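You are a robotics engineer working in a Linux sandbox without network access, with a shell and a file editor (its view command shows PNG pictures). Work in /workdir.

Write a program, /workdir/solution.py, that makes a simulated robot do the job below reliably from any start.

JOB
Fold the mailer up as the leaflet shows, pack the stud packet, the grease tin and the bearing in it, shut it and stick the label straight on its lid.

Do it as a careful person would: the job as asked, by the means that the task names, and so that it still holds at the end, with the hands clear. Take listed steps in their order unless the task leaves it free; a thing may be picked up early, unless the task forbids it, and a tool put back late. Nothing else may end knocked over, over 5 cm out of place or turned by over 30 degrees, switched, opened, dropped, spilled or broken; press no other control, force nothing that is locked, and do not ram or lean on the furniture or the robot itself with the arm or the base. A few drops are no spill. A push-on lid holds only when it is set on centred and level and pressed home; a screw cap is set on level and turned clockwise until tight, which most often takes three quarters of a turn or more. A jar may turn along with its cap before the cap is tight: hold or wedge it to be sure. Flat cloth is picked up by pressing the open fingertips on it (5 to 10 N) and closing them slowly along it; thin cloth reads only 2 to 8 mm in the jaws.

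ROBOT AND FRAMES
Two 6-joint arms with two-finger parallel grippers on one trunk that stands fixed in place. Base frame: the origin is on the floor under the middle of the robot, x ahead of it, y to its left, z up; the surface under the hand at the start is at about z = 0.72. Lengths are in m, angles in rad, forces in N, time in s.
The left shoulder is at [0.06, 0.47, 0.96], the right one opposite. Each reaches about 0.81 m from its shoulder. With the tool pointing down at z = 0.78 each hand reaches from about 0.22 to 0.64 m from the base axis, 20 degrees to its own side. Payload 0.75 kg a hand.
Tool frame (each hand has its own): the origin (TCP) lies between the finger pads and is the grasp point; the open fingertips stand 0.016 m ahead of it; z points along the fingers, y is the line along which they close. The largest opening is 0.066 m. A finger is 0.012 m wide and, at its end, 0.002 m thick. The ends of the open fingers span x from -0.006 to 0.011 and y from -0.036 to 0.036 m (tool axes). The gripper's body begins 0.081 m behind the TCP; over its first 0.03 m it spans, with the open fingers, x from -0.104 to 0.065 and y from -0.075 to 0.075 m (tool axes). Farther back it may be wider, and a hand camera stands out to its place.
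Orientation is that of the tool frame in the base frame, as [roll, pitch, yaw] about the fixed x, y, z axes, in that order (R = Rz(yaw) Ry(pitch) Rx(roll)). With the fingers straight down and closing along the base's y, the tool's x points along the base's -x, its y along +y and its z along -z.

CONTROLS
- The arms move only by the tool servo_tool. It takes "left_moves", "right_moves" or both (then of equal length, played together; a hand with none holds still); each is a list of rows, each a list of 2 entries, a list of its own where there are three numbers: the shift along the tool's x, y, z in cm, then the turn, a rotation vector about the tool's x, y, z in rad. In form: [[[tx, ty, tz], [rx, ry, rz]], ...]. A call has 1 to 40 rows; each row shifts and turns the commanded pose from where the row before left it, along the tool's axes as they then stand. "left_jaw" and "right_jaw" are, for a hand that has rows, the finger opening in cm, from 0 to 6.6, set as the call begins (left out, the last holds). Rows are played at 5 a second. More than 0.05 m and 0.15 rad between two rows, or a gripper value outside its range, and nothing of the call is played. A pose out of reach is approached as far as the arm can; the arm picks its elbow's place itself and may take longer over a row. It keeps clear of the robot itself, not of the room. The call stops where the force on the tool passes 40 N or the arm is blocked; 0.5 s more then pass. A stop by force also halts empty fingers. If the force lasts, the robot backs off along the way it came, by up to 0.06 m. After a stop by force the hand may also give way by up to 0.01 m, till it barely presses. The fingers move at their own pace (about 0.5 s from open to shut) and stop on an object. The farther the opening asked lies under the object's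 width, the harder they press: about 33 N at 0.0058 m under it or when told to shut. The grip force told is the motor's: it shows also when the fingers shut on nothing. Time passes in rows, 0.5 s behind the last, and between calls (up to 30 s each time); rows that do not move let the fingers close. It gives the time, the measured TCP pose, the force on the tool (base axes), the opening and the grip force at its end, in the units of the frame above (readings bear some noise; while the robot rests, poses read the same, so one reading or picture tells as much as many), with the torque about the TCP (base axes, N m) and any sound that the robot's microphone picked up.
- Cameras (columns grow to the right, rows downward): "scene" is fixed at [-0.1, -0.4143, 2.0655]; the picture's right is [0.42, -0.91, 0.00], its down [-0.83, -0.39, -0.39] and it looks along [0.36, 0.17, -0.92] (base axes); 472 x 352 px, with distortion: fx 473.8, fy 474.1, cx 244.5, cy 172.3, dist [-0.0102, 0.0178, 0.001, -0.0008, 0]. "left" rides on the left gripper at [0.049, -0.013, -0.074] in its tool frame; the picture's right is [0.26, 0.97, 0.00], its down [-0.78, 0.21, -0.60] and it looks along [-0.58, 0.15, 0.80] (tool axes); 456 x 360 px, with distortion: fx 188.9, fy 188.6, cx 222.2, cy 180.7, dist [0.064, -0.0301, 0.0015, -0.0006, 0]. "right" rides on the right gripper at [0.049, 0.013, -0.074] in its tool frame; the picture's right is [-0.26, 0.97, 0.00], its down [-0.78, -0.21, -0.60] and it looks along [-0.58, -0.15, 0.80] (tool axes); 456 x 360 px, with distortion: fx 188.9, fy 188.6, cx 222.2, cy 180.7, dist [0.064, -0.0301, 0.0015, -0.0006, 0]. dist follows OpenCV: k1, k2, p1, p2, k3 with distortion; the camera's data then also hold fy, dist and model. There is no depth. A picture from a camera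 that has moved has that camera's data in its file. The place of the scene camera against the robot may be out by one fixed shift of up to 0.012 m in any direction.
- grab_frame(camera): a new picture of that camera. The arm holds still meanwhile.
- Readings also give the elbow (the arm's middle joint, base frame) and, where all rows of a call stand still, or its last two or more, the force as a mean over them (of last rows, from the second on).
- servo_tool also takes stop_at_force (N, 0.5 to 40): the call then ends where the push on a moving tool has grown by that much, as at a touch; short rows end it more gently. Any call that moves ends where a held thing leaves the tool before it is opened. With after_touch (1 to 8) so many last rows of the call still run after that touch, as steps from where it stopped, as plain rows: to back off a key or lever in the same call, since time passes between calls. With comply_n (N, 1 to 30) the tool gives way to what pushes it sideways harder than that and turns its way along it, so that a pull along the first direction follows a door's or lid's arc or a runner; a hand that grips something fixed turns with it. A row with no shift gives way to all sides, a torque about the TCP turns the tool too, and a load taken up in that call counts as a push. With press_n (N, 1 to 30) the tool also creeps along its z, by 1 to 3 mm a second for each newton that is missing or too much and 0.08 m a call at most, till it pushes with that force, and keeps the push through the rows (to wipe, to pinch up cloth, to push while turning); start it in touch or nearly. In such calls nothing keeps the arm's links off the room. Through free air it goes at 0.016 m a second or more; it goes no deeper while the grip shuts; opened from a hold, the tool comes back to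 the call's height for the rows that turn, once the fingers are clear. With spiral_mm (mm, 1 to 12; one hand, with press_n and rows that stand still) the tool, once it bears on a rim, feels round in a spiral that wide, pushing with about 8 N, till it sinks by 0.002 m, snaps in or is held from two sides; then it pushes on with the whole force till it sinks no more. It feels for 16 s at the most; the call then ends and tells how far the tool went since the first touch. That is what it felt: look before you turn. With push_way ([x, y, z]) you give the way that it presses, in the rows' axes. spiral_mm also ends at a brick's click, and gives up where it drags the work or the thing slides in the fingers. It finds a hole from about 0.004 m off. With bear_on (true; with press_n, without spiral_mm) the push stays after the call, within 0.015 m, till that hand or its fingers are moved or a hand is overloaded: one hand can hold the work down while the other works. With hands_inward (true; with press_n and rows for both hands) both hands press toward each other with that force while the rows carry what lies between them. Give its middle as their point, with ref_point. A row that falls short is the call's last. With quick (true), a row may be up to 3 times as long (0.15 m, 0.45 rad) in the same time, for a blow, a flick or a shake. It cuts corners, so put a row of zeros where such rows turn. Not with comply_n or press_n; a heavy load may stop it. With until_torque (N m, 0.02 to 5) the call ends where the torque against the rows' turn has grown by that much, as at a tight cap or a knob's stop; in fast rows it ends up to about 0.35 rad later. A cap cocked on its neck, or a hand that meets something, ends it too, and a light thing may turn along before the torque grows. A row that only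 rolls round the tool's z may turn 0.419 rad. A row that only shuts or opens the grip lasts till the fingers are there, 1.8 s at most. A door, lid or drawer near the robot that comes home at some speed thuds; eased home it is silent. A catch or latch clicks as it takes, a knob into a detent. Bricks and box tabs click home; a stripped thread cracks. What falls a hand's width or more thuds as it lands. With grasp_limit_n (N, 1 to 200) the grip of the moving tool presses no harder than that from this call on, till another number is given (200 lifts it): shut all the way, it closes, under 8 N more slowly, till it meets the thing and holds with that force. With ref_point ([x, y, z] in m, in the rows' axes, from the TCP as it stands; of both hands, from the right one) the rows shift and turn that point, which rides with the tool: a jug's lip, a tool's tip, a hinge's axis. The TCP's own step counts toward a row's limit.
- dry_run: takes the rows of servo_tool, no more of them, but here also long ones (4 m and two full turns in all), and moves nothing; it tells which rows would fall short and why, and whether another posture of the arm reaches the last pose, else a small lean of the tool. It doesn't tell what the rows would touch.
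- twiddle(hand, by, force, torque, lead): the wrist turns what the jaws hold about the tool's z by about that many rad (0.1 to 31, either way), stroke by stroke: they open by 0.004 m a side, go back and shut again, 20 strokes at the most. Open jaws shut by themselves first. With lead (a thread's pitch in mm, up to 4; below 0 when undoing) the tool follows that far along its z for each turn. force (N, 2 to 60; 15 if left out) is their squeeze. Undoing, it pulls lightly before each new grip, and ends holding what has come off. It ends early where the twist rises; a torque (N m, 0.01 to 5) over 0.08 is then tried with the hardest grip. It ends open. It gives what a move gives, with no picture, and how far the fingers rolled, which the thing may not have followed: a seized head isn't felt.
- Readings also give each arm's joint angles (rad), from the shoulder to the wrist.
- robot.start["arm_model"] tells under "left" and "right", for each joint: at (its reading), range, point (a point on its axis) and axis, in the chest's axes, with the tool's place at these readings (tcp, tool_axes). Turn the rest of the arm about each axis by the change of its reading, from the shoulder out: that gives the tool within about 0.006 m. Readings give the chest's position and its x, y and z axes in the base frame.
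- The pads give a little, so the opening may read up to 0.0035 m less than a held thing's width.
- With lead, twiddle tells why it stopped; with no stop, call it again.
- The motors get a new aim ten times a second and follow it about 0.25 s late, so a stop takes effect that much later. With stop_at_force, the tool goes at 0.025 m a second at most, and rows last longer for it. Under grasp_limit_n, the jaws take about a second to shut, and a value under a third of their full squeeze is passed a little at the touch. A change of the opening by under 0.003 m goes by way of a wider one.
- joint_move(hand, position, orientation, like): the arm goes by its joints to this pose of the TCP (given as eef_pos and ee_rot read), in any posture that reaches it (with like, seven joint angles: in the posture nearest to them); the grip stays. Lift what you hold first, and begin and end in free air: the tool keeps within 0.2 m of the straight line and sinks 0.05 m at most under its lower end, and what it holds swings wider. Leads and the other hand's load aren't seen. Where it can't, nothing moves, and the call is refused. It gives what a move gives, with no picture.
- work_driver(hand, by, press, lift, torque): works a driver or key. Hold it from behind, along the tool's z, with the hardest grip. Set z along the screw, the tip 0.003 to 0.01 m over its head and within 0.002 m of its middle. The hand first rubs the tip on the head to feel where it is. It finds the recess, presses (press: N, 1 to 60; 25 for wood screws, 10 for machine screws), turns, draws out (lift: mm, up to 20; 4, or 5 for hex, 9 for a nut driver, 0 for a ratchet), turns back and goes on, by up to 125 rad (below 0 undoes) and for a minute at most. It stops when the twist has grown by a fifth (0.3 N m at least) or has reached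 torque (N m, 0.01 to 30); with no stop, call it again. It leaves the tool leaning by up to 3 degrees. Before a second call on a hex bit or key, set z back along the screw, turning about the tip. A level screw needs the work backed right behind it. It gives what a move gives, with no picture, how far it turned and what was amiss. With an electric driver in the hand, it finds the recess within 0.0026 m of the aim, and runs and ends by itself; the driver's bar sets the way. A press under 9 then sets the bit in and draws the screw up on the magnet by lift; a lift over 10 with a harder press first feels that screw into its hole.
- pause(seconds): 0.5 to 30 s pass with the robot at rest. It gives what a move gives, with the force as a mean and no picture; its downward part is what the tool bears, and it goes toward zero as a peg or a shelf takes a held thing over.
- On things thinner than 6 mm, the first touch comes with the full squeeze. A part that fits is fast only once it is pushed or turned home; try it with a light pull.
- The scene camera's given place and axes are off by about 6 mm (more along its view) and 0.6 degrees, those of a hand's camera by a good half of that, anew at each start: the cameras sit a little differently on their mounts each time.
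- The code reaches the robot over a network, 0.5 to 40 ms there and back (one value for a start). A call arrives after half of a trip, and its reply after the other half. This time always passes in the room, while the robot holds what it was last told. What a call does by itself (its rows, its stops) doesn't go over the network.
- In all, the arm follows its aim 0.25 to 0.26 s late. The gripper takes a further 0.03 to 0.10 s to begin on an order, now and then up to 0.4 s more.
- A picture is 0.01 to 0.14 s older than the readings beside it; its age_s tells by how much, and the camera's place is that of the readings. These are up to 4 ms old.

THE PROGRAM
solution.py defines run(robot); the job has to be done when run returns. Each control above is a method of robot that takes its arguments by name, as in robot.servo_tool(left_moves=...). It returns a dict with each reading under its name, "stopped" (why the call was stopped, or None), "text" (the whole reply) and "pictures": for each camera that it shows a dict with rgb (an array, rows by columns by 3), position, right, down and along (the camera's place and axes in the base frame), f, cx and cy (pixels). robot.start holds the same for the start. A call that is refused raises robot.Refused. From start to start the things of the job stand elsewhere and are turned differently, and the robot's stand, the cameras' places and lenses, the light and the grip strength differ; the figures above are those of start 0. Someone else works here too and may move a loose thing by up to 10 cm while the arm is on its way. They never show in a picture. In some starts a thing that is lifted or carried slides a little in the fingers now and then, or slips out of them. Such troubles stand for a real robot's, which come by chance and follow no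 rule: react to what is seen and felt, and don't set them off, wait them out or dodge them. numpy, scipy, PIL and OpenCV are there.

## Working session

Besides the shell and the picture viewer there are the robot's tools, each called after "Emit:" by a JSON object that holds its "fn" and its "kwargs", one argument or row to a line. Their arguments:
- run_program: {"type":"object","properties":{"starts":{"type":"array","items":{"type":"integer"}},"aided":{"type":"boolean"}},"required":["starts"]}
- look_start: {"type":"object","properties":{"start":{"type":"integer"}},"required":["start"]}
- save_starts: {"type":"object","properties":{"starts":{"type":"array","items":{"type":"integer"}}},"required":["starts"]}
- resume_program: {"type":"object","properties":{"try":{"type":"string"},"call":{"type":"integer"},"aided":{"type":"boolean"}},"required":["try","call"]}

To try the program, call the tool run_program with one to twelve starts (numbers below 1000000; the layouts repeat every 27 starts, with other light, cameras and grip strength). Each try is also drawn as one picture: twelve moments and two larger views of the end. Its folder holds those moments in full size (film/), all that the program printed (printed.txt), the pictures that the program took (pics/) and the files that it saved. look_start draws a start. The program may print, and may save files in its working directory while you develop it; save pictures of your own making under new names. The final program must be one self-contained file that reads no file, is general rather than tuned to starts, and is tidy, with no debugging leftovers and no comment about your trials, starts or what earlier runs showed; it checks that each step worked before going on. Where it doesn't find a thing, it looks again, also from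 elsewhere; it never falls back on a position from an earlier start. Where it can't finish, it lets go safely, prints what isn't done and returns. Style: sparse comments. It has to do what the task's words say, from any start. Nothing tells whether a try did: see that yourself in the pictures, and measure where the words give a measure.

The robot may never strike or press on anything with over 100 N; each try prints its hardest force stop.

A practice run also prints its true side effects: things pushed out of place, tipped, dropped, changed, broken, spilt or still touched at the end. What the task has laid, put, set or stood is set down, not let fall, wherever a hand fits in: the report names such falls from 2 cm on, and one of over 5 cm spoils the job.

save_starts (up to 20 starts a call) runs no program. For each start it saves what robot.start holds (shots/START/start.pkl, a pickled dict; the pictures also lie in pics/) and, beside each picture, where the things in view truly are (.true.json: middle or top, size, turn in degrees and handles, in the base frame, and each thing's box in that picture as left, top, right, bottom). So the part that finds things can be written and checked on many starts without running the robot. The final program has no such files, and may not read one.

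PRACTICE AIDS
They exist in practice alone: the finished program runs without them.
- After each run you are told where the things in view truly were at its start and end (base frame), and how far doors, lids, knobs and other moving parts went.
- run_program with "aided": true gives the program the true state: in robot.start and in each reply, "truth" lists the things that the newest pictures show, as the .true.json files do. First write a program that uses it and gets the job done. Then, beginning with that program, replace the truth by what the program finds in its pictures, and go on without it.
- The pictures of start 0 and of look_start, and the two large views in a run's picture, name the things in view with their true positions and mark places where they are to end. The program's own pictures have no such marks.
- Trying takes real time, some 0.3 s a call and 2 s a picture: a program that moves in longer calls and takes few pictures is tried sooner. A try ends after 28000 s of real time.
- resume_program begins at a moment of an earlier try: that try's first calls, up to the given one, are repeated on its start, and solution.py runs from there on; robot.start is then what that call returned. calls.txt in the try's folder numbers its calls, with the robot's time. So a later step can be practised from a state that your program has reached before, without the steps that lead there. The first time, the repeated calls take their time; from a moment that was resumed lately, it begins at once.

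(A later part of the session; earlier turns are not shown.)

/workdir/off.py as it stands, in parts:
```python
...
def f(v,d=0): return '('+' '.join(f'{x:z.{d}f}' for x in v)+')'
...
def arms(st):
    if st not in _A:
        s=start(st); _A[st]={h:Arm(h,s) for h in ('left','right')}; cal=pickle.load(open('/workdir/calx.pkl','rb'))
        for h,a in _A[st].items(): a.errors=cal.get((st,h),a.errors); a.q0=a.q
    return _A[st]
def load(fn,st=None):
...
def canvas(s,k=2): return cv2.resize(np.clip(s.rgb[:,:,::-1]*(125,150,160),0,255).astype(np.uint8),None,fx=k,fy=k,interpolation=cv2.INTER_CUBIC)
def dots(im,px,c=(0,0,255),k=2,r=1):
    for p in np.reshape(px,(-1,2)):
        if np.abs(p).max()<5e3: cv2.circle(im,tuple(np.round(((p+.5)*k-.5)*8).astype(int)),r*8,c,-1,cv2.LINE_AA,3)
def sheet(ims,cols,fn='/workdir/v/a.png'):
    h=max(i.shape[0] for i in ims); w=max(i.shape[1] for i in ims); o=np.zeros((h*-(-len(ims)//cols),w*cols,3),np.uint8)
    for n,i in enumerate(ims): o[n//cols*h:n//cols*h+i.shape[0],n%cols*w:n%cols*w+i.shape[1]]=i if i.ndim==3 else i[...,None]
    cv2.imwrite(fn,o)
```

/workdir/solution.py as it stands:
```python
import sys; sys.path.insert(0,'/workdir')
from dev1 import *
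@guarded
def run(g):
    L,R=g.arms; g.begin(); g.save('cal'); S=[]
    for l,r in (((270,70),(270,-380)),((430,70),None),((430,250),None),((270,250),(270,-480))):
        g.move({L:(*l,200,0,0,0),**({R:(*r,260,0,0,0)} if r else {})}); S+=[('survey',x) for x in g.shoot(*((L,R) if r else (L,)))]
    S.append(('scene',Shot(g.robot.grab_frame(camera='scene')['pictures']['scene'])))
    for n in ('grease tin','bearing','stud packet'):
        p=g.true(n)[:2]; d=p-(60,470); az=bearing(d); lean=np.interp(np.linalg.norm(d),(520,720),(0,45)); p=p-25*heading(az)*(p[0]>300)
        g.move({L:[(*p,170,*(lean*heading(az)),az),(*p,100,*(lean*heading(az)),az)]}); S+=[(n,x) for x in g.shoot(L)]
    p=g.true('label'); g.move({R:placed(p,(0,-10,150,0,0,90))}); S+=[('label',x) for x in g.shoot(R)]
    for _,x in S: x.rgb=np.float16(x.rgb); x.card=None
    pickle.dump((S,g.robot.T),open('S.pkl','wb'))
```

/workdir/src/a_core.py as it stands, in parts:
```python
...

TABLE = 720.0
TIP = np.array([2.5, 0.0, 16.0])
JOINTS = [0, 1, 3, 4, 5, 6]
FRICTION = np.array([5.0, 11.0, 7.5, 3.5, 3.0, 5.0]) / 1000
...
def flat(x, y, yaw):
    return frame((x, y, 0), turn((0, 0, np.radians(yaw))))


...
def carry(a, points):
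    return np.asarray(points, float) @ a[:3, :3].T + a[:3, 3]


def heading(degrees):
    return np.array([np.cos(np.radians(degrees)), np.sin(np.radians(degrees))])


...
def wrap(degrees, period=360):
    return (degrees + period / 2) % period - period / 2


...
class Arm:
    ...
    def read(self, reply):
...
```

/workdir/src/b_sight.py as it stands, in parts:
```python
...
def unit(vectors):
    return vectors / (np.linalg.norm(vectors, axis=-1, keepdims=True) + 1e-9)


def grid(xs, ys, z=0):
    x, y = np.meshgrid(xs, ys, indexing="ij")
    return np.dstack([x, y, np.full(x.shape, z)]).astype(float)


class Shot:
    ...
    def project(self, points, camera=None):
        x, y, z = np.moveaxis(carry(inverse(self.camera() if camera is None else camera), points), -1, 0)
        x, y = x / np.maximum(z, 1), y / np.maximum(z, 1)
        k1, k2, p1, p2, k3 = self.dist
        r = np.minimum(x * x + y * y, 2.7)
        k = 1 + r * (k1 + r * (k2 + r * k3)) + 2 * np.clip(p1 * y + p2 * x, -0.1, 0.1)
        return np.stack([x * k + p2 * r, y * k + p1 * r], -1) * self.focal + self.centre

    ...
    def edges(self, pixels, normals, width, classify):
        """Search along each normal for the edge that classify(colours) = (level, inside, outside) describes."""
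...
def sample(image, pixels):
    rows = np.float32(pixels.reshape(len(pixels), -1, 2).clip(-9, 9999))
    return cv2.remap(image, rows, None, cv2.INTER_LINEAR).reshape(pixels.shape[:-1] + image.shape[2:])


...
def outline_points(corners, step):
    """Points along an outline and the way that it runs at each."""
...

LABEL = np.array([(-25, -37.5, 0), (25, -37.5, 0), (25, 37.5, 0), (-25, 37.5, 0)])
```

View /workdir/v/a.png

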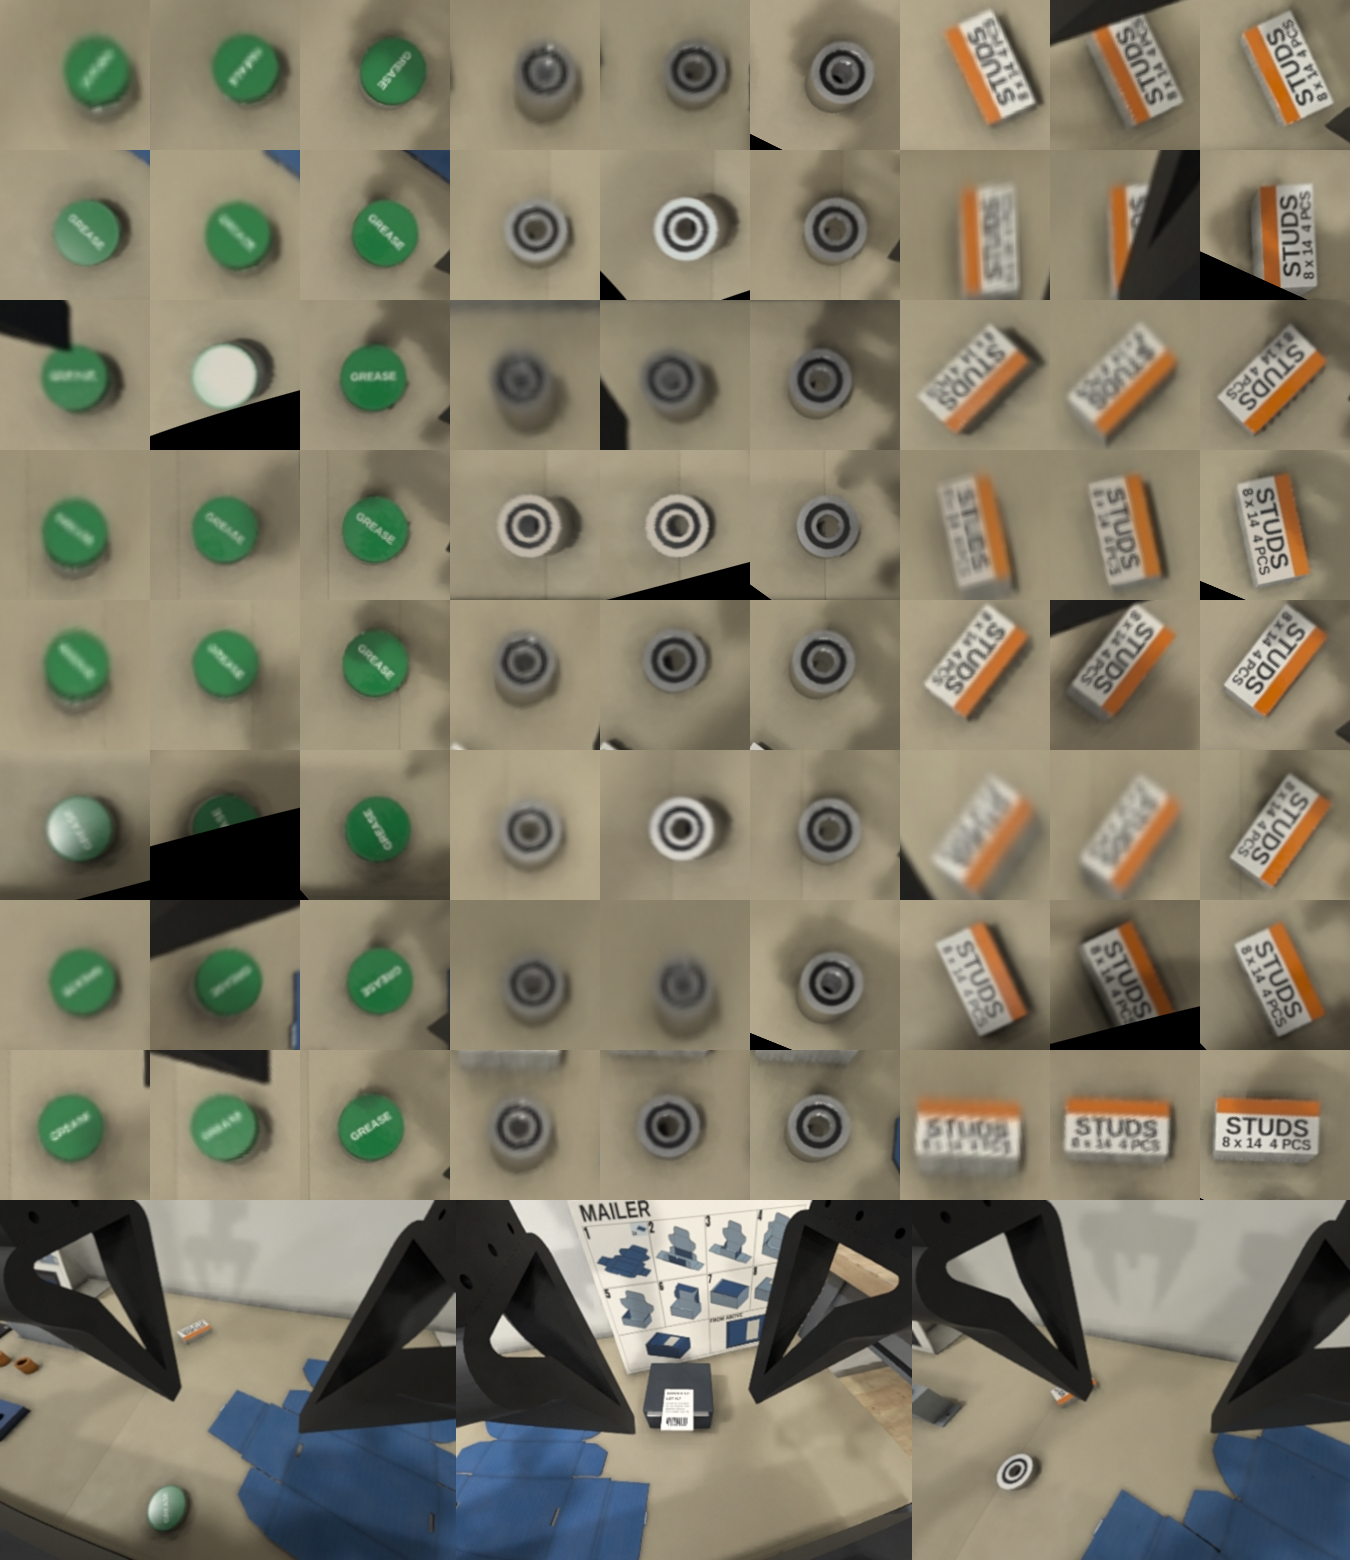

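```bash
cd /workdir && python3 - <<'E'
s=open('src/b_sight.py').read()
s=s[:s.index('LABEL = np')]+'''def green(colours):
    return colours[..., 1] > 1.25 * colours[..., 0] + 0.03 + 3 * np.maximum(colours[..., 2] - colours[..., 1], 0)


def orange(colours):
    return colours[..., 0] > 1.6 * colours[..., 2] + 0.08


def white(colours):
    red, blue = colours[..., 0], colours[..., 2]
    return cv2.morphologyEx(np.uint8((blue > 1.08 * red) & (blue < 1.5 * red) & (blue > 0.62)), cv2.MORPH_CLOSE, np.ones((5, 5)))


def slate(colours):
    red, blue = colours[..., 0], colours[..., 2]
    return (blue > 1.2 * red) & (blue < 2.2 * red) & (red < 0.62 * cv2.dilate(red, np.ones((45, 45))))


def grooves(colours):
    return cv2.morphologyEx(np.log(colours.sum(-1) + 0.2), cv2.MORPH_BLACKHAT, np.ones((5, 5))) > 0.13


def patch(u, v, half_u, half_v):
    return (np.abs(u) < half_u) & (np.abs(v) < half_v)


def ring(u, v, inner, outer):
    return (np.hypot(u, v) >= inner) & (np.hypot(u, v) < outer)


# How each thing looks from above: a feature, where it shows and where it doesn't.
LOOKS = {
    "grease tin": lambda u, v: [(green, ring(u, v, 0, 22.5), ring(u, v, 23, 29))],
    "bearing": lambda u, v: [(grooves, ring(u, v, 11, 14), ring(u, v, 15.5, 19))],
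    "stud packet": lambda u, v: [(orange, patch(u, v - 13.5, 35, 4.5), patch(u, v - 13.5, 42, 11)), (white, patch(u, v + 4, 32, 10), patch(u, v - 30, 32, 8))],
    "label": lambda u, v: [(white, patch(u, v, 25, 37.5), patch(u, v + 34, 34, 12)), (slate, patch(u, v - 35, 50, 43), patch(u, v - 12, 25, 25))],
}
YAWS = {"stud packet": range(0, 360, 4), "label": range(0, 360, 6)}


def spot(shot, name, xs, ys, height):
    """How well the thing shows within these bounds, from 0 to 1, and its (x, y, yaw)."""
    step, rim = 1.5, 64
    points = grid(*[np.arange(low - rim * step, high + rim * step, step) for low, high in (xs, ys)], height)
    colours = sample(shot.rgb, shot.project(points))
    around = grid(*[step * np.arange(-rim, rim + 1)] * 2)
    features = {feature: np.float32(feature(colours)) for feature, *_ in LOOKS[name](0, 0)}
    best = -1, None
    for yaw in YAWS.get(name, [0]):
        scores = 1
        for feature, shows, hides in LOOKS[name](around[..., :2] @ heading(yaw), around[..., :2] @ heading(yaw + 90)):
            shows, hides = (shows & ~hides, hides) if shows.sum() > hides.sum() and not (hides & ~shows).any() else (shows, hides & ~shows)
            match = cv2.filter2D(features[feature], -1, np.float32(shows / shows.sum() - hides / hides.sum()))
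            scores = scores * match[rim:-rim, rim:-rim].clip(0) ** (1 / len(features))
        if scores.max() > best[0]:
            best = scores.max(), np.r_[points[rim:-rim, rim:-rim].reshape(-1, 3)[scores.argmax(), :2], yaw]
    return best


def fit_label(shot, place, height):
    """The label's place and height by its outline, and the share of that outline which was seen."""
    camera = shot.camera()
    points, ways = outline_points(np.array([(-25, -37.5, 0), (25, -37.5, 0), (25, 37.5, 0), (-25, 37.5, 0)]), 2.5)

    def pixels(state, points):
        return shot.project(carry(flat(*state[:3]), points) + state[3] * Z, camera)

    def classify(colours):
        blue = colours[..., 2]
        return -blue - colours[..., 0] / 2, (blue > 0.6) & (blue > 1.05 * colours[..., 0]), blue > 0.25

    state = guess = np.r_[place, height]
    for width in (10, 6, 3, 2):
        at = pixels(state, points)
        normals = unit(pixels(state, points + ways) - at)[:, ::-1] * (-1, 1)
        found, seen = shot.edges(at, normals, width, classify)
        fit = least_squares(lambda s: np.r_[((pixels(s, points) - seen) * normals)[found].sum(1), (s - guess) / 20], state, loss="cauchy", f_scale=width / 6)
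        state = fit.x
    return state[:3], state[3], np.sum(np.abs(fit.fun[:-4]) < 0.7) / len(points)


def stand_edge(shots):
    """The x at which the front edge of the robot's own stand is seen."""
    def classify(colours):
        red, blue = colours[..., 0], colours[..., 2]
        return red - blue, (blue > 1.15 * red) & (blue < 1.7 * red), (blue < 1.08 * red) & (red > 0.4)

    points, xs = grid([STAND_X], np.arange(-330, 331, 10), STAND_Z)[0], [STAND_X]
    for shot in shots:
        if shot.camera()[0, 3] < STAND_X + 150:
            at = shot.project(points)
            normals = unit(shot.project(points + V) - at)[:, ::-1] * (-1, 1)
            found, seen = shot.edges(at, normals, 16, classify)
            xs += list(STAND_X + ((seen - at) * normals).sum(1)[found] / ((shot.project(points + U) - at) * normals).sum(1)[found])
    return np.median(xs)
'''
open('src/b_sight.py','w').write(s)
s=open('src/a_core.py').read()
s=s.replace("TABLE = 720.0\n","TABLE = 720.0\nSTAND_X, STAND_Z = 175.0, 113.0\n")
open('src/a_core.py','w').write(s)
E
cat > /tmp/t.py <<'E'
import sys,time; sys.path.insert(0,'/workdir')
from off import *
import off,b_sight
ims=[]
for st in (1,5,7,8,14,20,24,26):
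    S,T=pickle.load(open(f'runs/060_start{st}/S.pkl','rb')); d=pickle.load(open(glob.glob(f'runs/060_start{st}/ck*')[0],'rb'))[0]
    tr=lambda n:np.r_[np.array(T[n]['centre'][:2])*1000,T[n]['yaw']]; o=d['mailer'].place-tr('mailer')
    for _,s in S: s.rgb=np.float32(s.rgb)
    out=[]
    for n in LOOKS:
        box=((180,520),(-640,-250),75) if n=='label' else ((190,630),(-100,380),16); r=[]; t=time.time()
        for k,s in S:
            if k==n or (k=='survey' and (s.arm.name=='right')==(n=='label')):
                sc,p=spot(s,n,*box); e=p-tr(n)-o; r.append(f"{sc*100:.0f}"+('' if np.hypot(*e[:2])<12 else 'x'))
                if k==n: r.append(f(wrap(e)[:3 if n in YAWS else 2]))
                if k==n=='label': p,h,sh=fit_label(s,p,75); r.append(f(np.r_[wrap(p-tr(n)-o),h,sh*100]))
        out.append(' '.join(r))
    print(st,' | '.join(out))
    for h in ('left','right'): arms(st)[h].errors=d[h].errors
    sh=[load(x) for x in sorted(glob.glob(f'runs/060_start{st}/pics/0[0-5]*t.png'))[2:24]]
    print('   edge',f([stand_edge([s])-o[0] for s in sh if stand_edge([s])!=175]),f([s.camera()[0,3] for s in sh if stand_edge([s])!=175]) if st==1 else '')
    if st==1:
        for s in sh[:16]: im=canvas(s,1); dots(im,s.project(grid([175+o[0]],np.arange(-330,331,30),113)),k=1); ims.append(im)
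sheet([ims[i] for i in (3,4,5,8,9,12,13,7)],4)
E
python3 /tmp/t.py
```

```text
1 95 96 14x 49 99 (3 -3) | 92 95 96 46x 97 (2 -3) | 94 25x 0x 85 91 (4 -2 -2) | 84 82 85 (-6 7 -1) (-6 7 -1 76 98)
   edge () ()
5 99 94 84 0x 99 (3 0) | 85 88 57 96 94 (5 0) | 88 39 55 0x 87 (2 -3 0) | 83 83 83 (-6 3 -3) (-5 3 -1 75 97)
   edge (197 202 238 250) 
7 96 0x 0x 98 99 (-3 -2) | 74 94 47 81 98 (-4 1) | 47x 86 94 84 94 (-4 1 1) | 79 61 84 (1 2 0) (2 2 0 75 100)
   edge () 
8 97 98 99 98 98 (-4 0) | 90 42x 32x 92 93 (-1 -2) | 87 89 49x 0x 96 (-4 1 0) | 82 74 83 (0 4 0) (1 3 0 75 100)
   edge (195 250) 
14 96 49 99 97 98 (-3 -1) | 96 96 91 43x 95 (-2 0) | 91 43 0x 94 93 (-2 0 2) | 84 84 84 (0 3 2) (2 2 0 75 93)
   edge () 
20 39 0x 0x 45 95 (1 -1) | 27x 96 93 98 97 (2 -1) | 79 31 93 85 96 (2 -2 -1) | 82 60x 84 (-4 1 -3) (-2 1 0 75 100)
   edge (197 201 246) 
24 98 49 0x 98 97 (2 -1) | 58 97 24x 31x 98 (0 -3) | 93 0x 0x 91 95 (2 -1 -2) | 84 85 85 (-1 3 3) (0 1 0 74 93)
   edge (200 248) 
26 98 52 0x 98 98 (-4 -1) | 94 95 95 25x 96 (-4 0) | 81 95 86 0x 98 (-4 2 0) | 84 83 84 (3 4 0) (2 4 -1 75 99)
   edge (245) 
```

View /workdir/v/a.png

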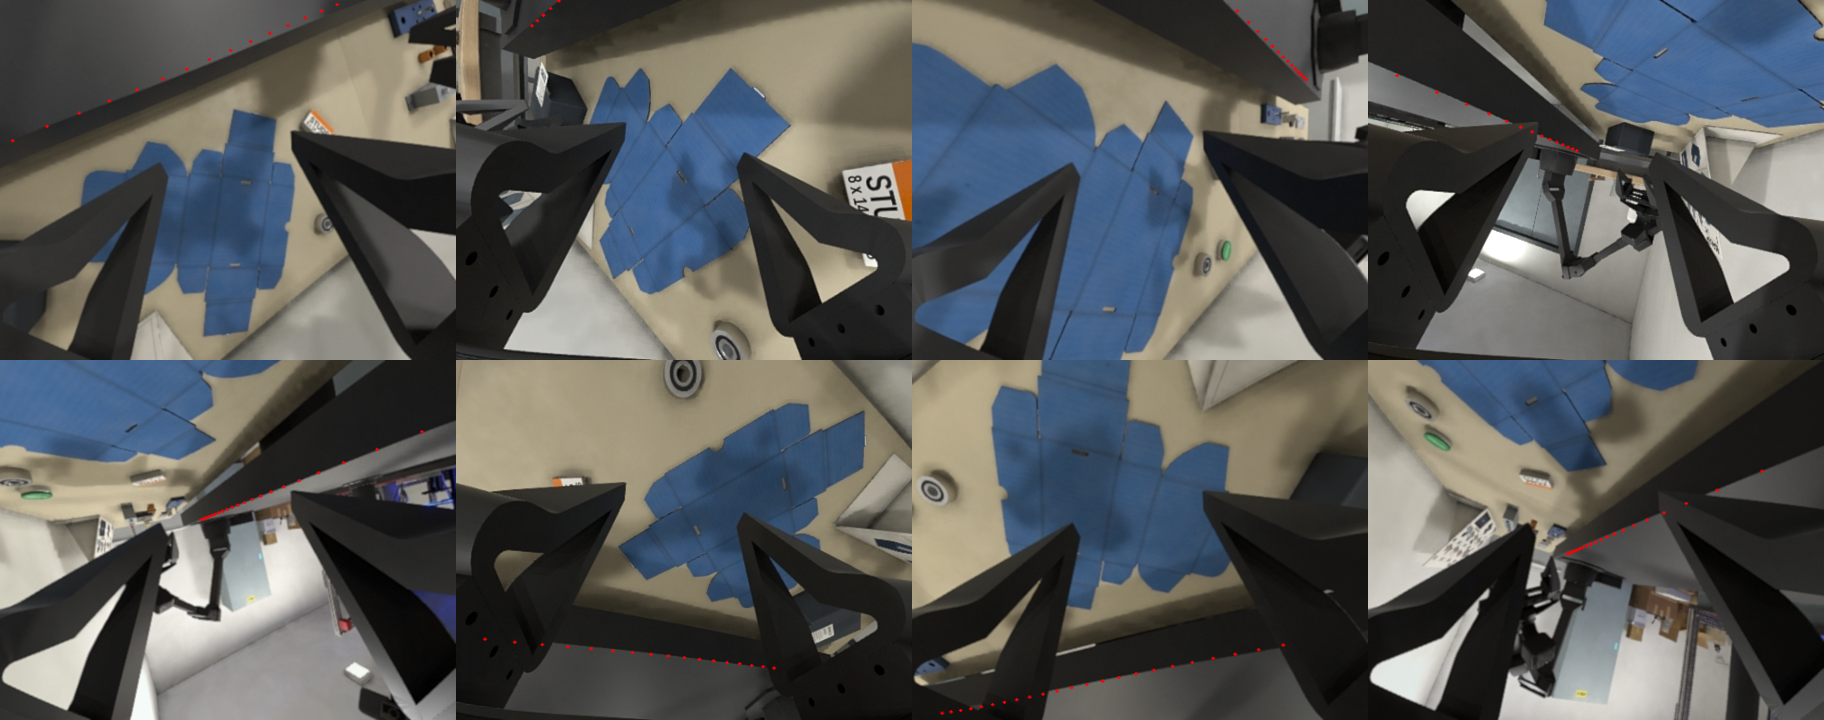

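```bash
cd /workdir && python3 - <<'E'
s=open('src/b_sight.py').read()
s=s.replace('''        red, blue = colours[..., 0], colours[..., 2]
        return red - blue, (blue > 1.15 * red) & (blue < 1.7 * red), (blue < 1.08 * red) & (red > 0.4)
''','''        red, blue = colours[..., 0], colours[..., 2]
        return -np.log(red + blue + 0.1), (blue > 1.1 * red) & (blue < 1.7 * red), blue < 0.5
''').replace("if shot.camera()[0, 3] < STAND_X + 150:","if 40 < shot.camera()[0, 3] - STAND_X < 2.2 * (shot.camera()[2, 3] - STAND_Z):")
open('src/b_sight.py','w').write(s)
E
cat > /tmp/t.py <<'E'
import sys,time; sys.path.insert(0,'/workdir')
from off import *
for st in (1,5,7,8,14,20,24,26):
    d,_,T=pickle.load(open(glob.glob(f'runs/060_start{st}/ck*')[0],'rb'))
    o=d['mailer'].place[0]-T['mailer']['centre'][0]*1000
    for h in ('left','right'): arms(st)[h].errors=d[h].errors
    sh=[load(x) for x in sorted(glob.glob(f'runs/060_start{st}/pics/0[0-5]*t.png'))[2:18]]
    print(st,round(o),'edge',[(i,round(stand_edge([s])-o)) for i,s in enumerate(sh) if stand_edge([s])!=175],round(stand_edge(sh)-o,1))
E
python3 /tmp/t.py
```

```text
1 0 edge [(2, 179), (3, 179), (4, 173), (5, 181), (6, 177), (7, 180), (10, 178), (11, 179), (12, 176), (13, 176), (14, 189)] 178.3
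5 -8 edge [(2, 195), (3, 198), (4, 175), (5, 178), (6, 176), (7, 180), (10, 178), (12, 176), (13, 177)] 178.3
7 1 edge [(2, 177), (3, 178), (4, 177), (5, 174), (6, 176), (7, 177), (10, 176), (11, 177), (12, 175), (13, 176)] 176.2
8 1 edge [(2, 177), (3, 178), (4, 177), (5, 175), (6, 176), (7, 176), (10, 175), (11, 176), (12, 176), (13, 175)] 176.0
14 11 edge [(2, 177), (3, 178), (4, 177), (5, 175), (6, 178), (7, 178), (10, 176), (11, 177), (12, 176), (13, 175)] 176.3
20 -4 edge [(2, 196), (3, 178), (4, 176), (5, 178), (6, 176), (7, 178), (10, 178), (11, 176), (12, 177), (13, 177)] 177.6
24 -5 edge [(2, 180), (3, 178), (4, 177), (5, 178), (6, 177), (7, 178), (10, 179), (11, 177), (12, 178), (13, 177)] 177.8
26 3 edge [(2, 176), (3, 177), (4, 177), (5, 174), (6, 176), (7, 175), (10, 175), (11, 176), (12, 175), (13, 175)] 175.7
```

```bash
cd /workdir; for r in 028 030 031 032 033 034 035 039 040 041 042 050 051 052 053; do echo "== $r: $(head -1 runs/${r}_start2/out.txt | cut -c1-16)"; tail -n +6 runs/${r}_start2/solution.py | cut -c1-330; done; cut -c1-150 runs/032_start2/out.txt; cut -c1-130 runs/033_start2/out.txt
```

```text
== 028: resumed at 20 (0
    g.sync(); g.pic("scene"); g.pinch(L,(-30,-111.5),-90,0,gap=3.5,grip=11,press=20,tilt=10,top=35); g.sync(); front(g)
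== 030: resumed at 35 (0
    g.pic("scene"); front_end(g); g.sync(); g.pinch(L,(-128,168),180,90,grip=8,press=15,tilt=-25,top=32,gap=6); g.sync(); back1(g); back2(g)
== 031: resumed at 38 (0
    g.sync(); g.go(R=[up(HF,10),up(HF,80),(200,0,150,-40,0,90)]); g.pic("scene"); tow(g,L,(340,60,-90)); g.pinch(L,(-128,168),180,90,grip=8,press=15,tilt=-20,top=32,gap=6); g.sync(); back1(g); back2(g)
== 032: resumed at 38 (0
    g.sync(); g.go(R=[up(HF,10),up(HF,80),(200,0,150,-40,0,90)]); g.pic("scene"); tow(g,L,(340,60,-90)); g.pinch(L,(-128,168),180,90,grip=8,press=15,tilt=-20,top=32,gap=6); g.sync(); back1(g); back2(g)
== 033: resumed at 73 (0
    g.sync(); g.go([(-200,20,130,40,0,0),(-100,0,90,40,0,0)],[up(FAR,5),up(FAR,60),(200,-40,70,-50,0,90)]); hold(g,L,HB,20); g.pic("scene"); ear(g,1,-1,83); ear(g,1,1,75); g.go(R=[(180,-20,90,-20,0,90),(180,-20,90,-20,0,270)]); g.pic("scene"); g.sync(); side(g,1); side2(g,1); g.pic("right"); g.pic("scene")
== 034: resumed at 98 (0
    g.sync(); g.pic("right"); g.pic("scene"); side2(g,1); g.pic("right"); g.pic("scene")
== 035: resumed at 98 (0
    g.sync(); g.pic("right"); g.pic("scene"); side2(g,1); g.pic("right"); g.pic("scene")
== 039: resumed at 98 (0
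    g.sync(); g.pic("right"); g.pic("scene"); g.go([up(HB,5),(-70,-10,90,40,0,0),(-180,-20,90,50,0,0),(-180,-40,70,50,0,90)],[(150,-15,110,-10,5,270),(45,-15,110,-10,5,270)]); hold(g,R,(45,-15,4,-10,5,270),20); ear(g,-1,-1,78); ear(g,-1,1,63); g.go(R=[(45,-15,10,-10,5,270),(45,-15,110,-10,5,270),(200,-15,110,0,0,270)]); g.pic("s
== 040: resumed at 130 (
    g.pic("right"); g.pic("left"); g.pic("scene"); P=full((82,-15,28,0,13,270)); g.call("pause",seconds=2)
    for i in range(3): g.go(R=P,jr=26); g.go(jr=0)
    g.go(R=shifted(P,0,0,0,-10)); g.go(R=shifted(P,0,0,0,5)); g.go(R=P,jr=16); g.go(jr=0); g.pic("left"); g.go(jr=30); g.go(R=up(P,80)); g.pic("right")
== 041: resumed at 144 (
    g.pic("right"); g.go(R=(84,-15,28,0,13,270,0,0,-10)); g.go([(-70,0,54,55,0,0),(-80,-10,85,55,0,0),(-170,-20,90,40,0,0),(-185,-20,70,0,0,0),(-185,-20,70,0,0,-90)]); g.pic("left"); g.pic("scene"); g.sync(); side(g,-1); side2(g,-1); g.go(jl=30,jr=30); g.go((-85,-25,110,0,13,-90),(85,-25,110,0,13,270)); g.pic("left"); g.pic("rig
== 042: resumed at 170 (
    g.pic("right"); g.pic("scene"); g.sync(); g.go([(-150,-40,130,20,0,-90),(-150,-53,130,45,0,0)],[(220,0,150,-20,0,270),(220,0,150,-20,0,90),(180,63,198,-85,0,90),(180,63,198,-85,0,0)]); gripfront(g,1); tuck(g); g.go(R=[(170,110,150,-70,0,0)]); wing(g,1); g.pic("scene")
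== 050: resumed at 174 (
    g.pic("right"); g.pic("scene"); g.sync(); gripfront(g,1); g.sync(); g.quiet=True; tuck(g); g.pic("scene"); wingc(g,1); offfront(g,1); g.pic("scene"); wingc(g,-1); offwing(g,-1); offwing(g,1); g.go(mir((170,60,170,-50,0,180)),(200,0,110,-70,0,180)); g.pic("scene"); g.pic("right"); g.sync(); shutc(g); g.pic("right"); g.pic("sc
== 051: resumed at 174 (
    g.pic("right"); g.pic("scene"); g.sync(); gripfront(g,1); g.go(FW); g.box=np.array([385,100,-90.]); g.go([up(FW,1),dn(FW,12)],(180,63,198,-85,0,0),pace=12); g.sync(); tuckc(g); wings(g); g.go(mir((200,0,170,-20,0,180)),(200,0,110,-70,0,180)); g.pic("scene"); g.pic("right"); g.sync(); print(g.T["stud packet"]); pack(g); g.go(
== 052: resumed at 174 (
    g.pic("right"); g.pic("scene"); g.sync(); gripfront(g,1); g.go(FW); g.box=np.array([385,100,-90.]); g.go([up(FW,1),dn(FW,12)],(180,63,198,-85,0,0),pace=12); g.sync(); tuckc(g); wings(g); g.go(mir((200,0,170,-20,0,180)),(200,0,110,-70,0,180)); g.pic("scene"); g.pic("right"); g.sync(); print(g.T["stud packet"]); pack(g); g.go(
== 053: resumed at 231 (
    g.pic("right"); g.pic("scene"); g.sync(); shutc(g); g.pic("right"); g.pic("left"); g.call("pause",seconds=10); g.move({R:[(400,-200,200,0,30,0),(400,-400,200,0,0,0),(390,-496,110,0,0,0)]}); g.pic("right"); g.move({R:[(290,-496,110,0,0,0),(290,-500,40,10,0,0)]}); g.pic("right"); g.move({R:[(290,-500,140,0,0,0),(470,-490,130,2
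resumed at 38 (0.2 0.1 -0.1 0.0 0.0 0.0 0.0)
#39 R(200 0 150) e(0 2 1) F(-2 4 -3) M(2 0 0) fw=83  
  pic 40 scene M(2 0 0)
#45 L(-30 -57 115) e(0 2 0) F(0 1 -2) o31   
  touch (4.0 1.6) -1.8
    -1.8 (-0.1 -0.1)
#50 L(-101 168 4) e(1.5 0.3 -0.6 -0.2 0.0) F(-4 -4 19) o58   
#51 L(-96 168 19) e(0 0 0) F(1 2 15) o54 llw=38  
#53 L(-101 168 65) e(-1 0 -1) F(4 5 -2) M(2 0 0) llw=14  
#55 R(65 8 4) e(1 1 -2) F(6 -2 19)   
#58 L(-102 176 23) e(1 2 1) F(0 -2 -2) o2 llw=39  
  pic 59 scene 
#60 L(-110 40 125) e(-1 6 4) F(1 2 8) o2 M(-2 -3 1) bw=81 llw=3  
#61 L(-107 138 92) e(-3 1 -2) F(-2 -3 0) o2 M(-2 -2 1) bw=36 llw=23 l=3  
#62 R(150 8 60) e(0 -1 -2) F(-3 2 -4) M(0 -3 1)  
#64 R(185 0 4) e(-1 -1 -2) F(5 -2 26) M(0 -3 0)  
  pic 65 scene 
#66 L(-110 -6 112) e(1 0 7) F(-2 0 6) o2 M(0 0 1)t1 llw=-8 row=-2  
#67 L(-108 -44 82) e(1 -3 5) F(-2 -1 4) o3 lbe=-2 llw=-15 rbe=-2 row=-0  
#68 lbe=-6 rbe=-6  
#69 L(-110 79 123) e(1 3 3) F(0 -2 1) o2 M(0 2 0) lbe=-1 llw=8 rbe=-1  
#70 L(-110 79 123) e(1 4 2) F(0 1 -3) o40 M(0 2 0) llw=2 l=1  
#71 L(-160 79 123) e(0 -1 -2) F(0 2 -4) o40 M(0 2 0)  
  pic 72 scene M(0 2 0)
#73 M(0 2 0)  
resumed at 73 (0.3 0.0 -0.3 -0.2 -0.1 -0.1 0.0)
#74 L(-100 0 90) e(0 1 -1) F(-3 -3 2) o40 R(200 -40 70) e(-12 34 -5) F(-4 3 -2) M(3 -5 0) llw=2  
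#75 L(-100 0 90) e(1 1 -1) F(-2 -3 2) o40 R(200 -40 70) e(2 1 -2) F(-1 0 2) M(3 -5 0)  
#77 L(-45 0 4) e(1 2 2) F(-6 -5 26) M(3 -3 -1) bw=70 fw=82 llw=-2  
  pic 78 scene M(3 -3 -1)
#80 R(91 -18 28) e(0 -1 0) F(3 -3 2) M(3 -3 -1) rfe=87  
#81 R(53 -36 26) e(6 6 -2) F(7 -1 3) M(3 -3 -1) bw=72 fw=78 rfe=140  
#82 M(3 -3 -1)  
#83 R(154 -41 35) e(1 0 -3) F(-3 1 -4) M(3 -3 -1) fw=76 rfe=78  
#85 R(91 22 32) e(1 1 -3) F(0 2 -4) M(3 -3 -1) rbe=86 rlw=4  
#86 R(53 40 27) e(3 5 0) F(4 -3 4) M(3 -3 -1) bw=63 rbe=164  
#87 M(3 -3 -1)  
#88 R(154 44 36) e(2 1 -2) F(-2 3 -4) M(3 -3 -1) rbe=92  
#89 R(180 -20 90) e(1 1 0) F(-3 3 -3) M(3 -3 -1)  
  pic 90 scene M(3 -3 -1)
  touch (1.2 -1.4) -2.0
    -2.0 (-0.4 0.2)
#95 R(185 -22 2) e(1.0 1.4 -2.0 0.2 -0.1) F(1 -1 13) o56   
#96 R(180 -22 20) e(1 2 -1) F(5 -2 16) o56 rfe=92 riw=36  
#98 R(186 -22 63) e(-1 1 -1) F(-4 2 -1) fw=78 rfe=78 riw=12  
#99 R(257 -22 10) e(2 3 1) F(0 1 1)   
#100 R(255 -22 3) e(2 2 -1) F(3 -2 2)   
#101 R(201 -21 75) e(-1 1 2) F(1 1 -3) riw=14  
#102 R(114 -21 99) e(0 0 1) F(4 -2 1)   
#103 R(88 -14 87) e(2 -3 -2) F(4 -1 1)   
#104 R(78 -8 68) e(5 0 -5) F(6 -4 1)   
#105 R(86 -5 37) e(7 3 -5) F(0 0 2)   
#106 R(102 -5 25) e(10 4 -6) F(-5 3 -3)   
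#107 R(85 -5 24) e(3 5 3) F(6 -1 2) fw=72 rfe=81  
time: 254.4
left_eef_pos: [0.3391, 0.1073, 0.739]
left_ee_rot: [-3.074, 0.696, 1.646]
left_ft_force: [-1.8, 2.5, 26.3]
left_ft_torque: [-0.04, 0.06, -0.04]
left_opening: 0.0
left_grip_force: 23.6
left_joint angles: [0.691, 0.665, 0.0, 2.007, 1.581, 0.534, -2.281]
left_elbow: [0.2401, 0.3224, 1.1589]
right_eef_pos: [0.3273, -0.0333, 0.7638]
right_ee_rot: [-3.126, -0.134, -0.005]
right_ft_force: [-1
#108 R(85 -5 24) e(2 5 3) F(-1 -1 -1) o30 rfe=78  
#109 R(85 -5 100) e(2 1 -2) F(0 0 -2) o30   
  pic 110 right 
  pic 111 scene 
```

```bash
cd /workdir && tail -n +6 runs/039_start2/solution.py | cut -c325-; for r in 039 041 052 053; do grep -v '^  pic' runs/${r}_start2/out.txt | cut -c1-135 | head -$([ $r = 052 ] && echo 26 || ([ $r = 053 ] && echo 16 || echo 32)); done; sed -n '12,40p' runs/028_start2/out.txt | cut -c1-135 | head -8
```

```text
pic("scene"); g.pic("right"); g.sync(); onears(g); side2(g,1); g.pic("right"); g.pic("scene")
resumed at 98 (0.0 -0.1 -0.2 0.2 0.1 -0.1 0.0)
#101 L(-180 -40 70) e(0 -1 -3) F(0 1 0) R(45 -15 110) e(0 0 0) F(4 -2 1) rlw=4  
#103 R(45 -15 4) e(0 -2 -2) F(5 -3 20)   
#105 L(-91 -21 31) e(2 0 -2) F(-2 -2 2) fw=83 lfe=86  
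#106 L(-53 -39 27) e(1 -3 -4) F(-3 -1 2) bw=58 fw=72 lfe=161  
#107   
#108 L(-154 -43 36) e(0 -2 -2) F(2 2 -3) bw=60 lfe=90  
#110 L(-91 29 37) e(1 -2 -3) F(-1 3 -4) bw=75 lbe=85 llw=-3  
#111 L(-53 45 29) e(0 2 -3) F(-3 -2 3) bw=62 lbe=165  
#112   
#113 L(-154 50 37) e(1 0 -3) F(1 -1 -3) lbe=93  
#114 R(200 -15 110) e(-1 2 -1) F(-3 3 -1)   
#117 L(-70 3 75) e(2 0 -2) F(-1 -2 2)   
#118 L(-70 3 60) e(4 -3 0) F(-1 -4 18) bw=64 lbe=98  
#119 L(-70 0 56) e(4 -2 2) F(2 2 22) o50 bw=73 lbe=96  
#120 L(-70 0 52) e(3 -1 4) F(-2 -3 25) o37 bw=79 fw=80 lbe=94  
#121 L(-70 0 48) e(3 -1 4) F(-2 -3 25) o24 bw=86 fw=87  
#124 R(99 -14 103) e(0 0 2) F(6 -1 2) lbe=97 lfe=92 rfe=89 riw=26 row=88 rwt=9  
#125 R(105 -15 66) e(2 0 -7) F(4 1 4) riw=30 row=86 rwt=81  
#126 R(103 -15 58) e(1 1 0) F(3 -3 13) rbe=100 riw=36 row=89 rwt=83  
#127 R(103 -15 45) e(4 1 -2) F(-6 0 7) rbe=89 riw=62 rwt=98  
#128 R(105 -15 28) e(-2 3 3) F(-5 -2 8)   
#129 R(85 -15 26) e(-4 2 4) F(1 -1 1) o40 riw=57 rwt=94  
#130 R(85 -15 26) e(-4 2 3) F(4 -1 3) o18 riw=70  
#131 R(85 -15 26) e(-4 2 4) F(0 0 0) o30 riw=63 rwt=91  
#132 R(85 -25 100) e(1 2 -2) F(0 0 -3) o30 rfe=84 riw=36 row=50 rwt=54  
resumed at 144 (0.2 0.0 -0.1 0.0 0.0 0.1 0.0)
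#146 R(84 -15 28) e(0 1 -1) F(-7 3 3) o8   
#147 L(-185 -20 70) e(1 -1 -1) F(1 1 -2) o26 lfe=87 rlw=3  
  touch (1.5 -1.2) -2.1
    -2.1 (0.0 0.3)
#154 L(-185 -22 2) e(1.7 -0.4 -1.4 -0.2 -0.3) F(-3 -3 20) o58   
#155 L(-180 -22 20) e(0 0 -1) F(-4 -2 18) o56 lbe=93 lfe=96 liw=36  
#157 L(-186 -22 63) e(1 0 -1) F(2 2 -2) M(2 0 0) liw=12  
#160 L(-99 -14 103) e(3 -1 0) F(-4 -1 0) M(4 -1 0) lfe=90 liw=26 low=88 lwt=8  
#161 L(-105 -15 66) e(4 -2 -4) F(-2 2 5) M(4 -1 0) liw=30 low=90 lwt=66  
#162 L(-103 -15 58) e(0 -2 -4) F(-1 -1 9) M(4 -1 0) lbe=90 liw=37 low=89 lwt=98  
#163 L(-103 -15 45) e(-1 -2 -3) F(5 1 7) M(3 -1 0) liw=63  
#164 L(-105 -15 28) e(5 0 2) F(6 1 8) M(3 -1 0)  
#165 L(-88 -15 28) e(4 0 0) F(-2 -3 3) o32 M(-1 -3 -1) liw=60  
#166 L(-82 -15 28) e(3 1 1) F(-5 -2 5) o18 M(2 -2 -1) liw=71 lwt=92  
#167 L(-82 -15 28) e(1 1 1) F(5 3 3) o10 M(3 -1 -1) liw=110 lwt=69  
#168 L(-85 -15 28) e(2 1 0) F(-5 -1 8) o9 M(2 -1 0) liw=94 low=90 lwt=86  {'heard': 'click'}
#169 L(-85 -15 28) e(-1 -1 -5) F(-3 -1 1) o30 R(84 -15 28) e(3 -1 -2) F(-1 0 1) o30 M(2 -1 0) riw=92  
#170 L(-85 -25 110) e(1 -2 -2) F(3 1 -2) o30 R(85 -25 110) e(0 2 0) F(0 1 -3) o30 M(2 -1 0)  
resumed at 174 (0.1 -0.1 -0.3 0.2 -0.3 -0.1 0.0)
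#179 L(-30 -53 38) e(2 1 -2) F(-3 0 13) o2 bw=86  
#180 L(-30 -53 38) e(2 0 -1) F(-2 0 1) o2   
#181 L(-30 -53 38) e(2 -2 -2) F(-2 -5 16) o2 R(180 63 198) e(1 3 -1) F(2 -4 2) o30 M(1 -2 -1) fw=89  
#182 R(40 63 198) e(1 2 0) F(4 -4 2) o40   
#183 R(40 63 198) e(1 2 0) F(5 -6 2) o2 tf=4  
#184 R(40 31 143) e(0 -1 -2) F(3 -5 2) o2 M(0 2 1) bw=84 l=6 rlw=-7 tf=124  
#185 R(40 27 175) e(0 1 -3) F(-1 1 0) o2 M(0 2 1) l=4 rlw=-1 tf=75  
#186 R(40 27 175) e(0 2 -2) F(-1 0 -2) o24 M(0 2 1) l=1 tf=66  
#187 R(175 93 150) e(0 2 0) F(2 -4 1) o24 M(0 2 1)  
#188 R(108 125 110) e(0 3 2) F(4 -5 1) M(0 2 1)  
#189 R(46 66 110) e(0 4 2) F(5 -5 1) M(0 2 1)t1 fw=91 l=-3 rlw=137 tf=63  
#190 R(40 51 110) e(3 5 -2) F(-3 6 0) o19 M(0 2 1) l=2 rlw=156  
#193 L(-160 -53 108) e(1 -1 -1) F(2 4 -2) o22 M(-2 2 -1) rlw=160  
#194 L(-108 125 110) e(1 0 -1) F(-1 -5 2) M(-2 1 -1)  
#195 R(42 56 110) e(-1 0 0) F(4 -5 2) o7 M(-3 3 -2)t1 rlw=172  
#196 L(-46 66 110) e(3 0 1) F(-2 -4 2) M(1 8 -2)t1 llw=138  
#197 L(-42 56 110) e(-2 1 -1) F(0 4 0) o5 R(42 51 110) e(2 5 -3) F(-3 5 -2) o20 M(11 7 2) bw=86 llw=172 l=3 rlw=160  
#198 L(-50 36 110) e(0 -1 -4) F(1 4 -3) R(50 36 110) e(2 3 -3) F(-4 5 -4) M(19 8 1) llw=90 l=1 rlw=102  
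#199 L(-180 36 120) e(0 -2 -2) F(1 2 -2) R(180 36 120) e(0 3 -3) F(-4 4 -3) M(21 7 0)  
#200 L(-200 0 170) e(1 0 0) F(0 -1 -3) R(200 0 110) e(0 2 -1) F(-1 0 3) M(21 7 0)  
{'name': 'stud packet', 'centre': [0.252, 0.257, 0.728], 'size': [0.07, 0.036, 0.016], 'yaw': -160.0, 'tilt': 0, 'foot_top_z': [0.72, 0
#204 L(-258 131 6) e(0 0 -1) F(0 -2 4) o43   
#205 L(-181 -33 130) e(0 0 -1) F(3 3 -2) o43   
#206 L(-181 -33 130) e(0 0 -1) F(3 3 -2) o43   
#207 L(22 -2 10) e(0 -1 1) F(-4 -3 3) o43   
resumed at 231 (0.2 0.0 -0.2 0.2 0.0 0.0 0.3)
#234 L(-8 71 169) e(3 -1 0) F(-2 -6 1) bw=86  
#235 L(-8 41 138) e(0 -3 -10) F(3 5 1) l=8 tf=104  
#236 L(-8 36 130) e(1 -6 -3) F(-2 1 9) o55 bw=90 l=10 tf=116  
#238 L(-8 14 120) e(1 -5 -5) F(2 1 5) o54 fw=89 l=31  
#239 L(-8 -4 103) e(1 -3 -5) F(2 3 2) o54 l=50  
#240 L(-8 -10 93) e(1 -4 -4) F(2 2 1) o54 l=60 tf=113  
#241 L(-8 -13 85) e(1 -4 -5) F(2 3 2) o54 l=67  
#242 L(-8 -15 78) e(1 -4 -5) F(-1 -3 7) o54 M(0 2 0) l=73 tf=110  
#243 L(-8 -21 89) e(-2 0 -10) F(-1 -2 6) M(0 2 0) fw=85 l=80 tf=97  
#245 L(-8 -23 81) e(-3 -4 -10) F(0 -1 9) M(0 2 0) l=91 tf=88  
#246 L(-8 -24 73) e(0 -2 -3) F(-1 -1 16) M(0 2 0)  
#247 L(-8 -24 73) e(0 -3 -3) F(0 1 26) M(0 2 0)  
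#248 L(-8 -24 93) e(1 -3 -3) F(2 4 -2) M(0 2 0)  
#249 L(-138 -24 153) e(1 -1 -3) F(0 4 -2) M(0 2 0) rfe=89  
#252 M(0 2 0)  
```

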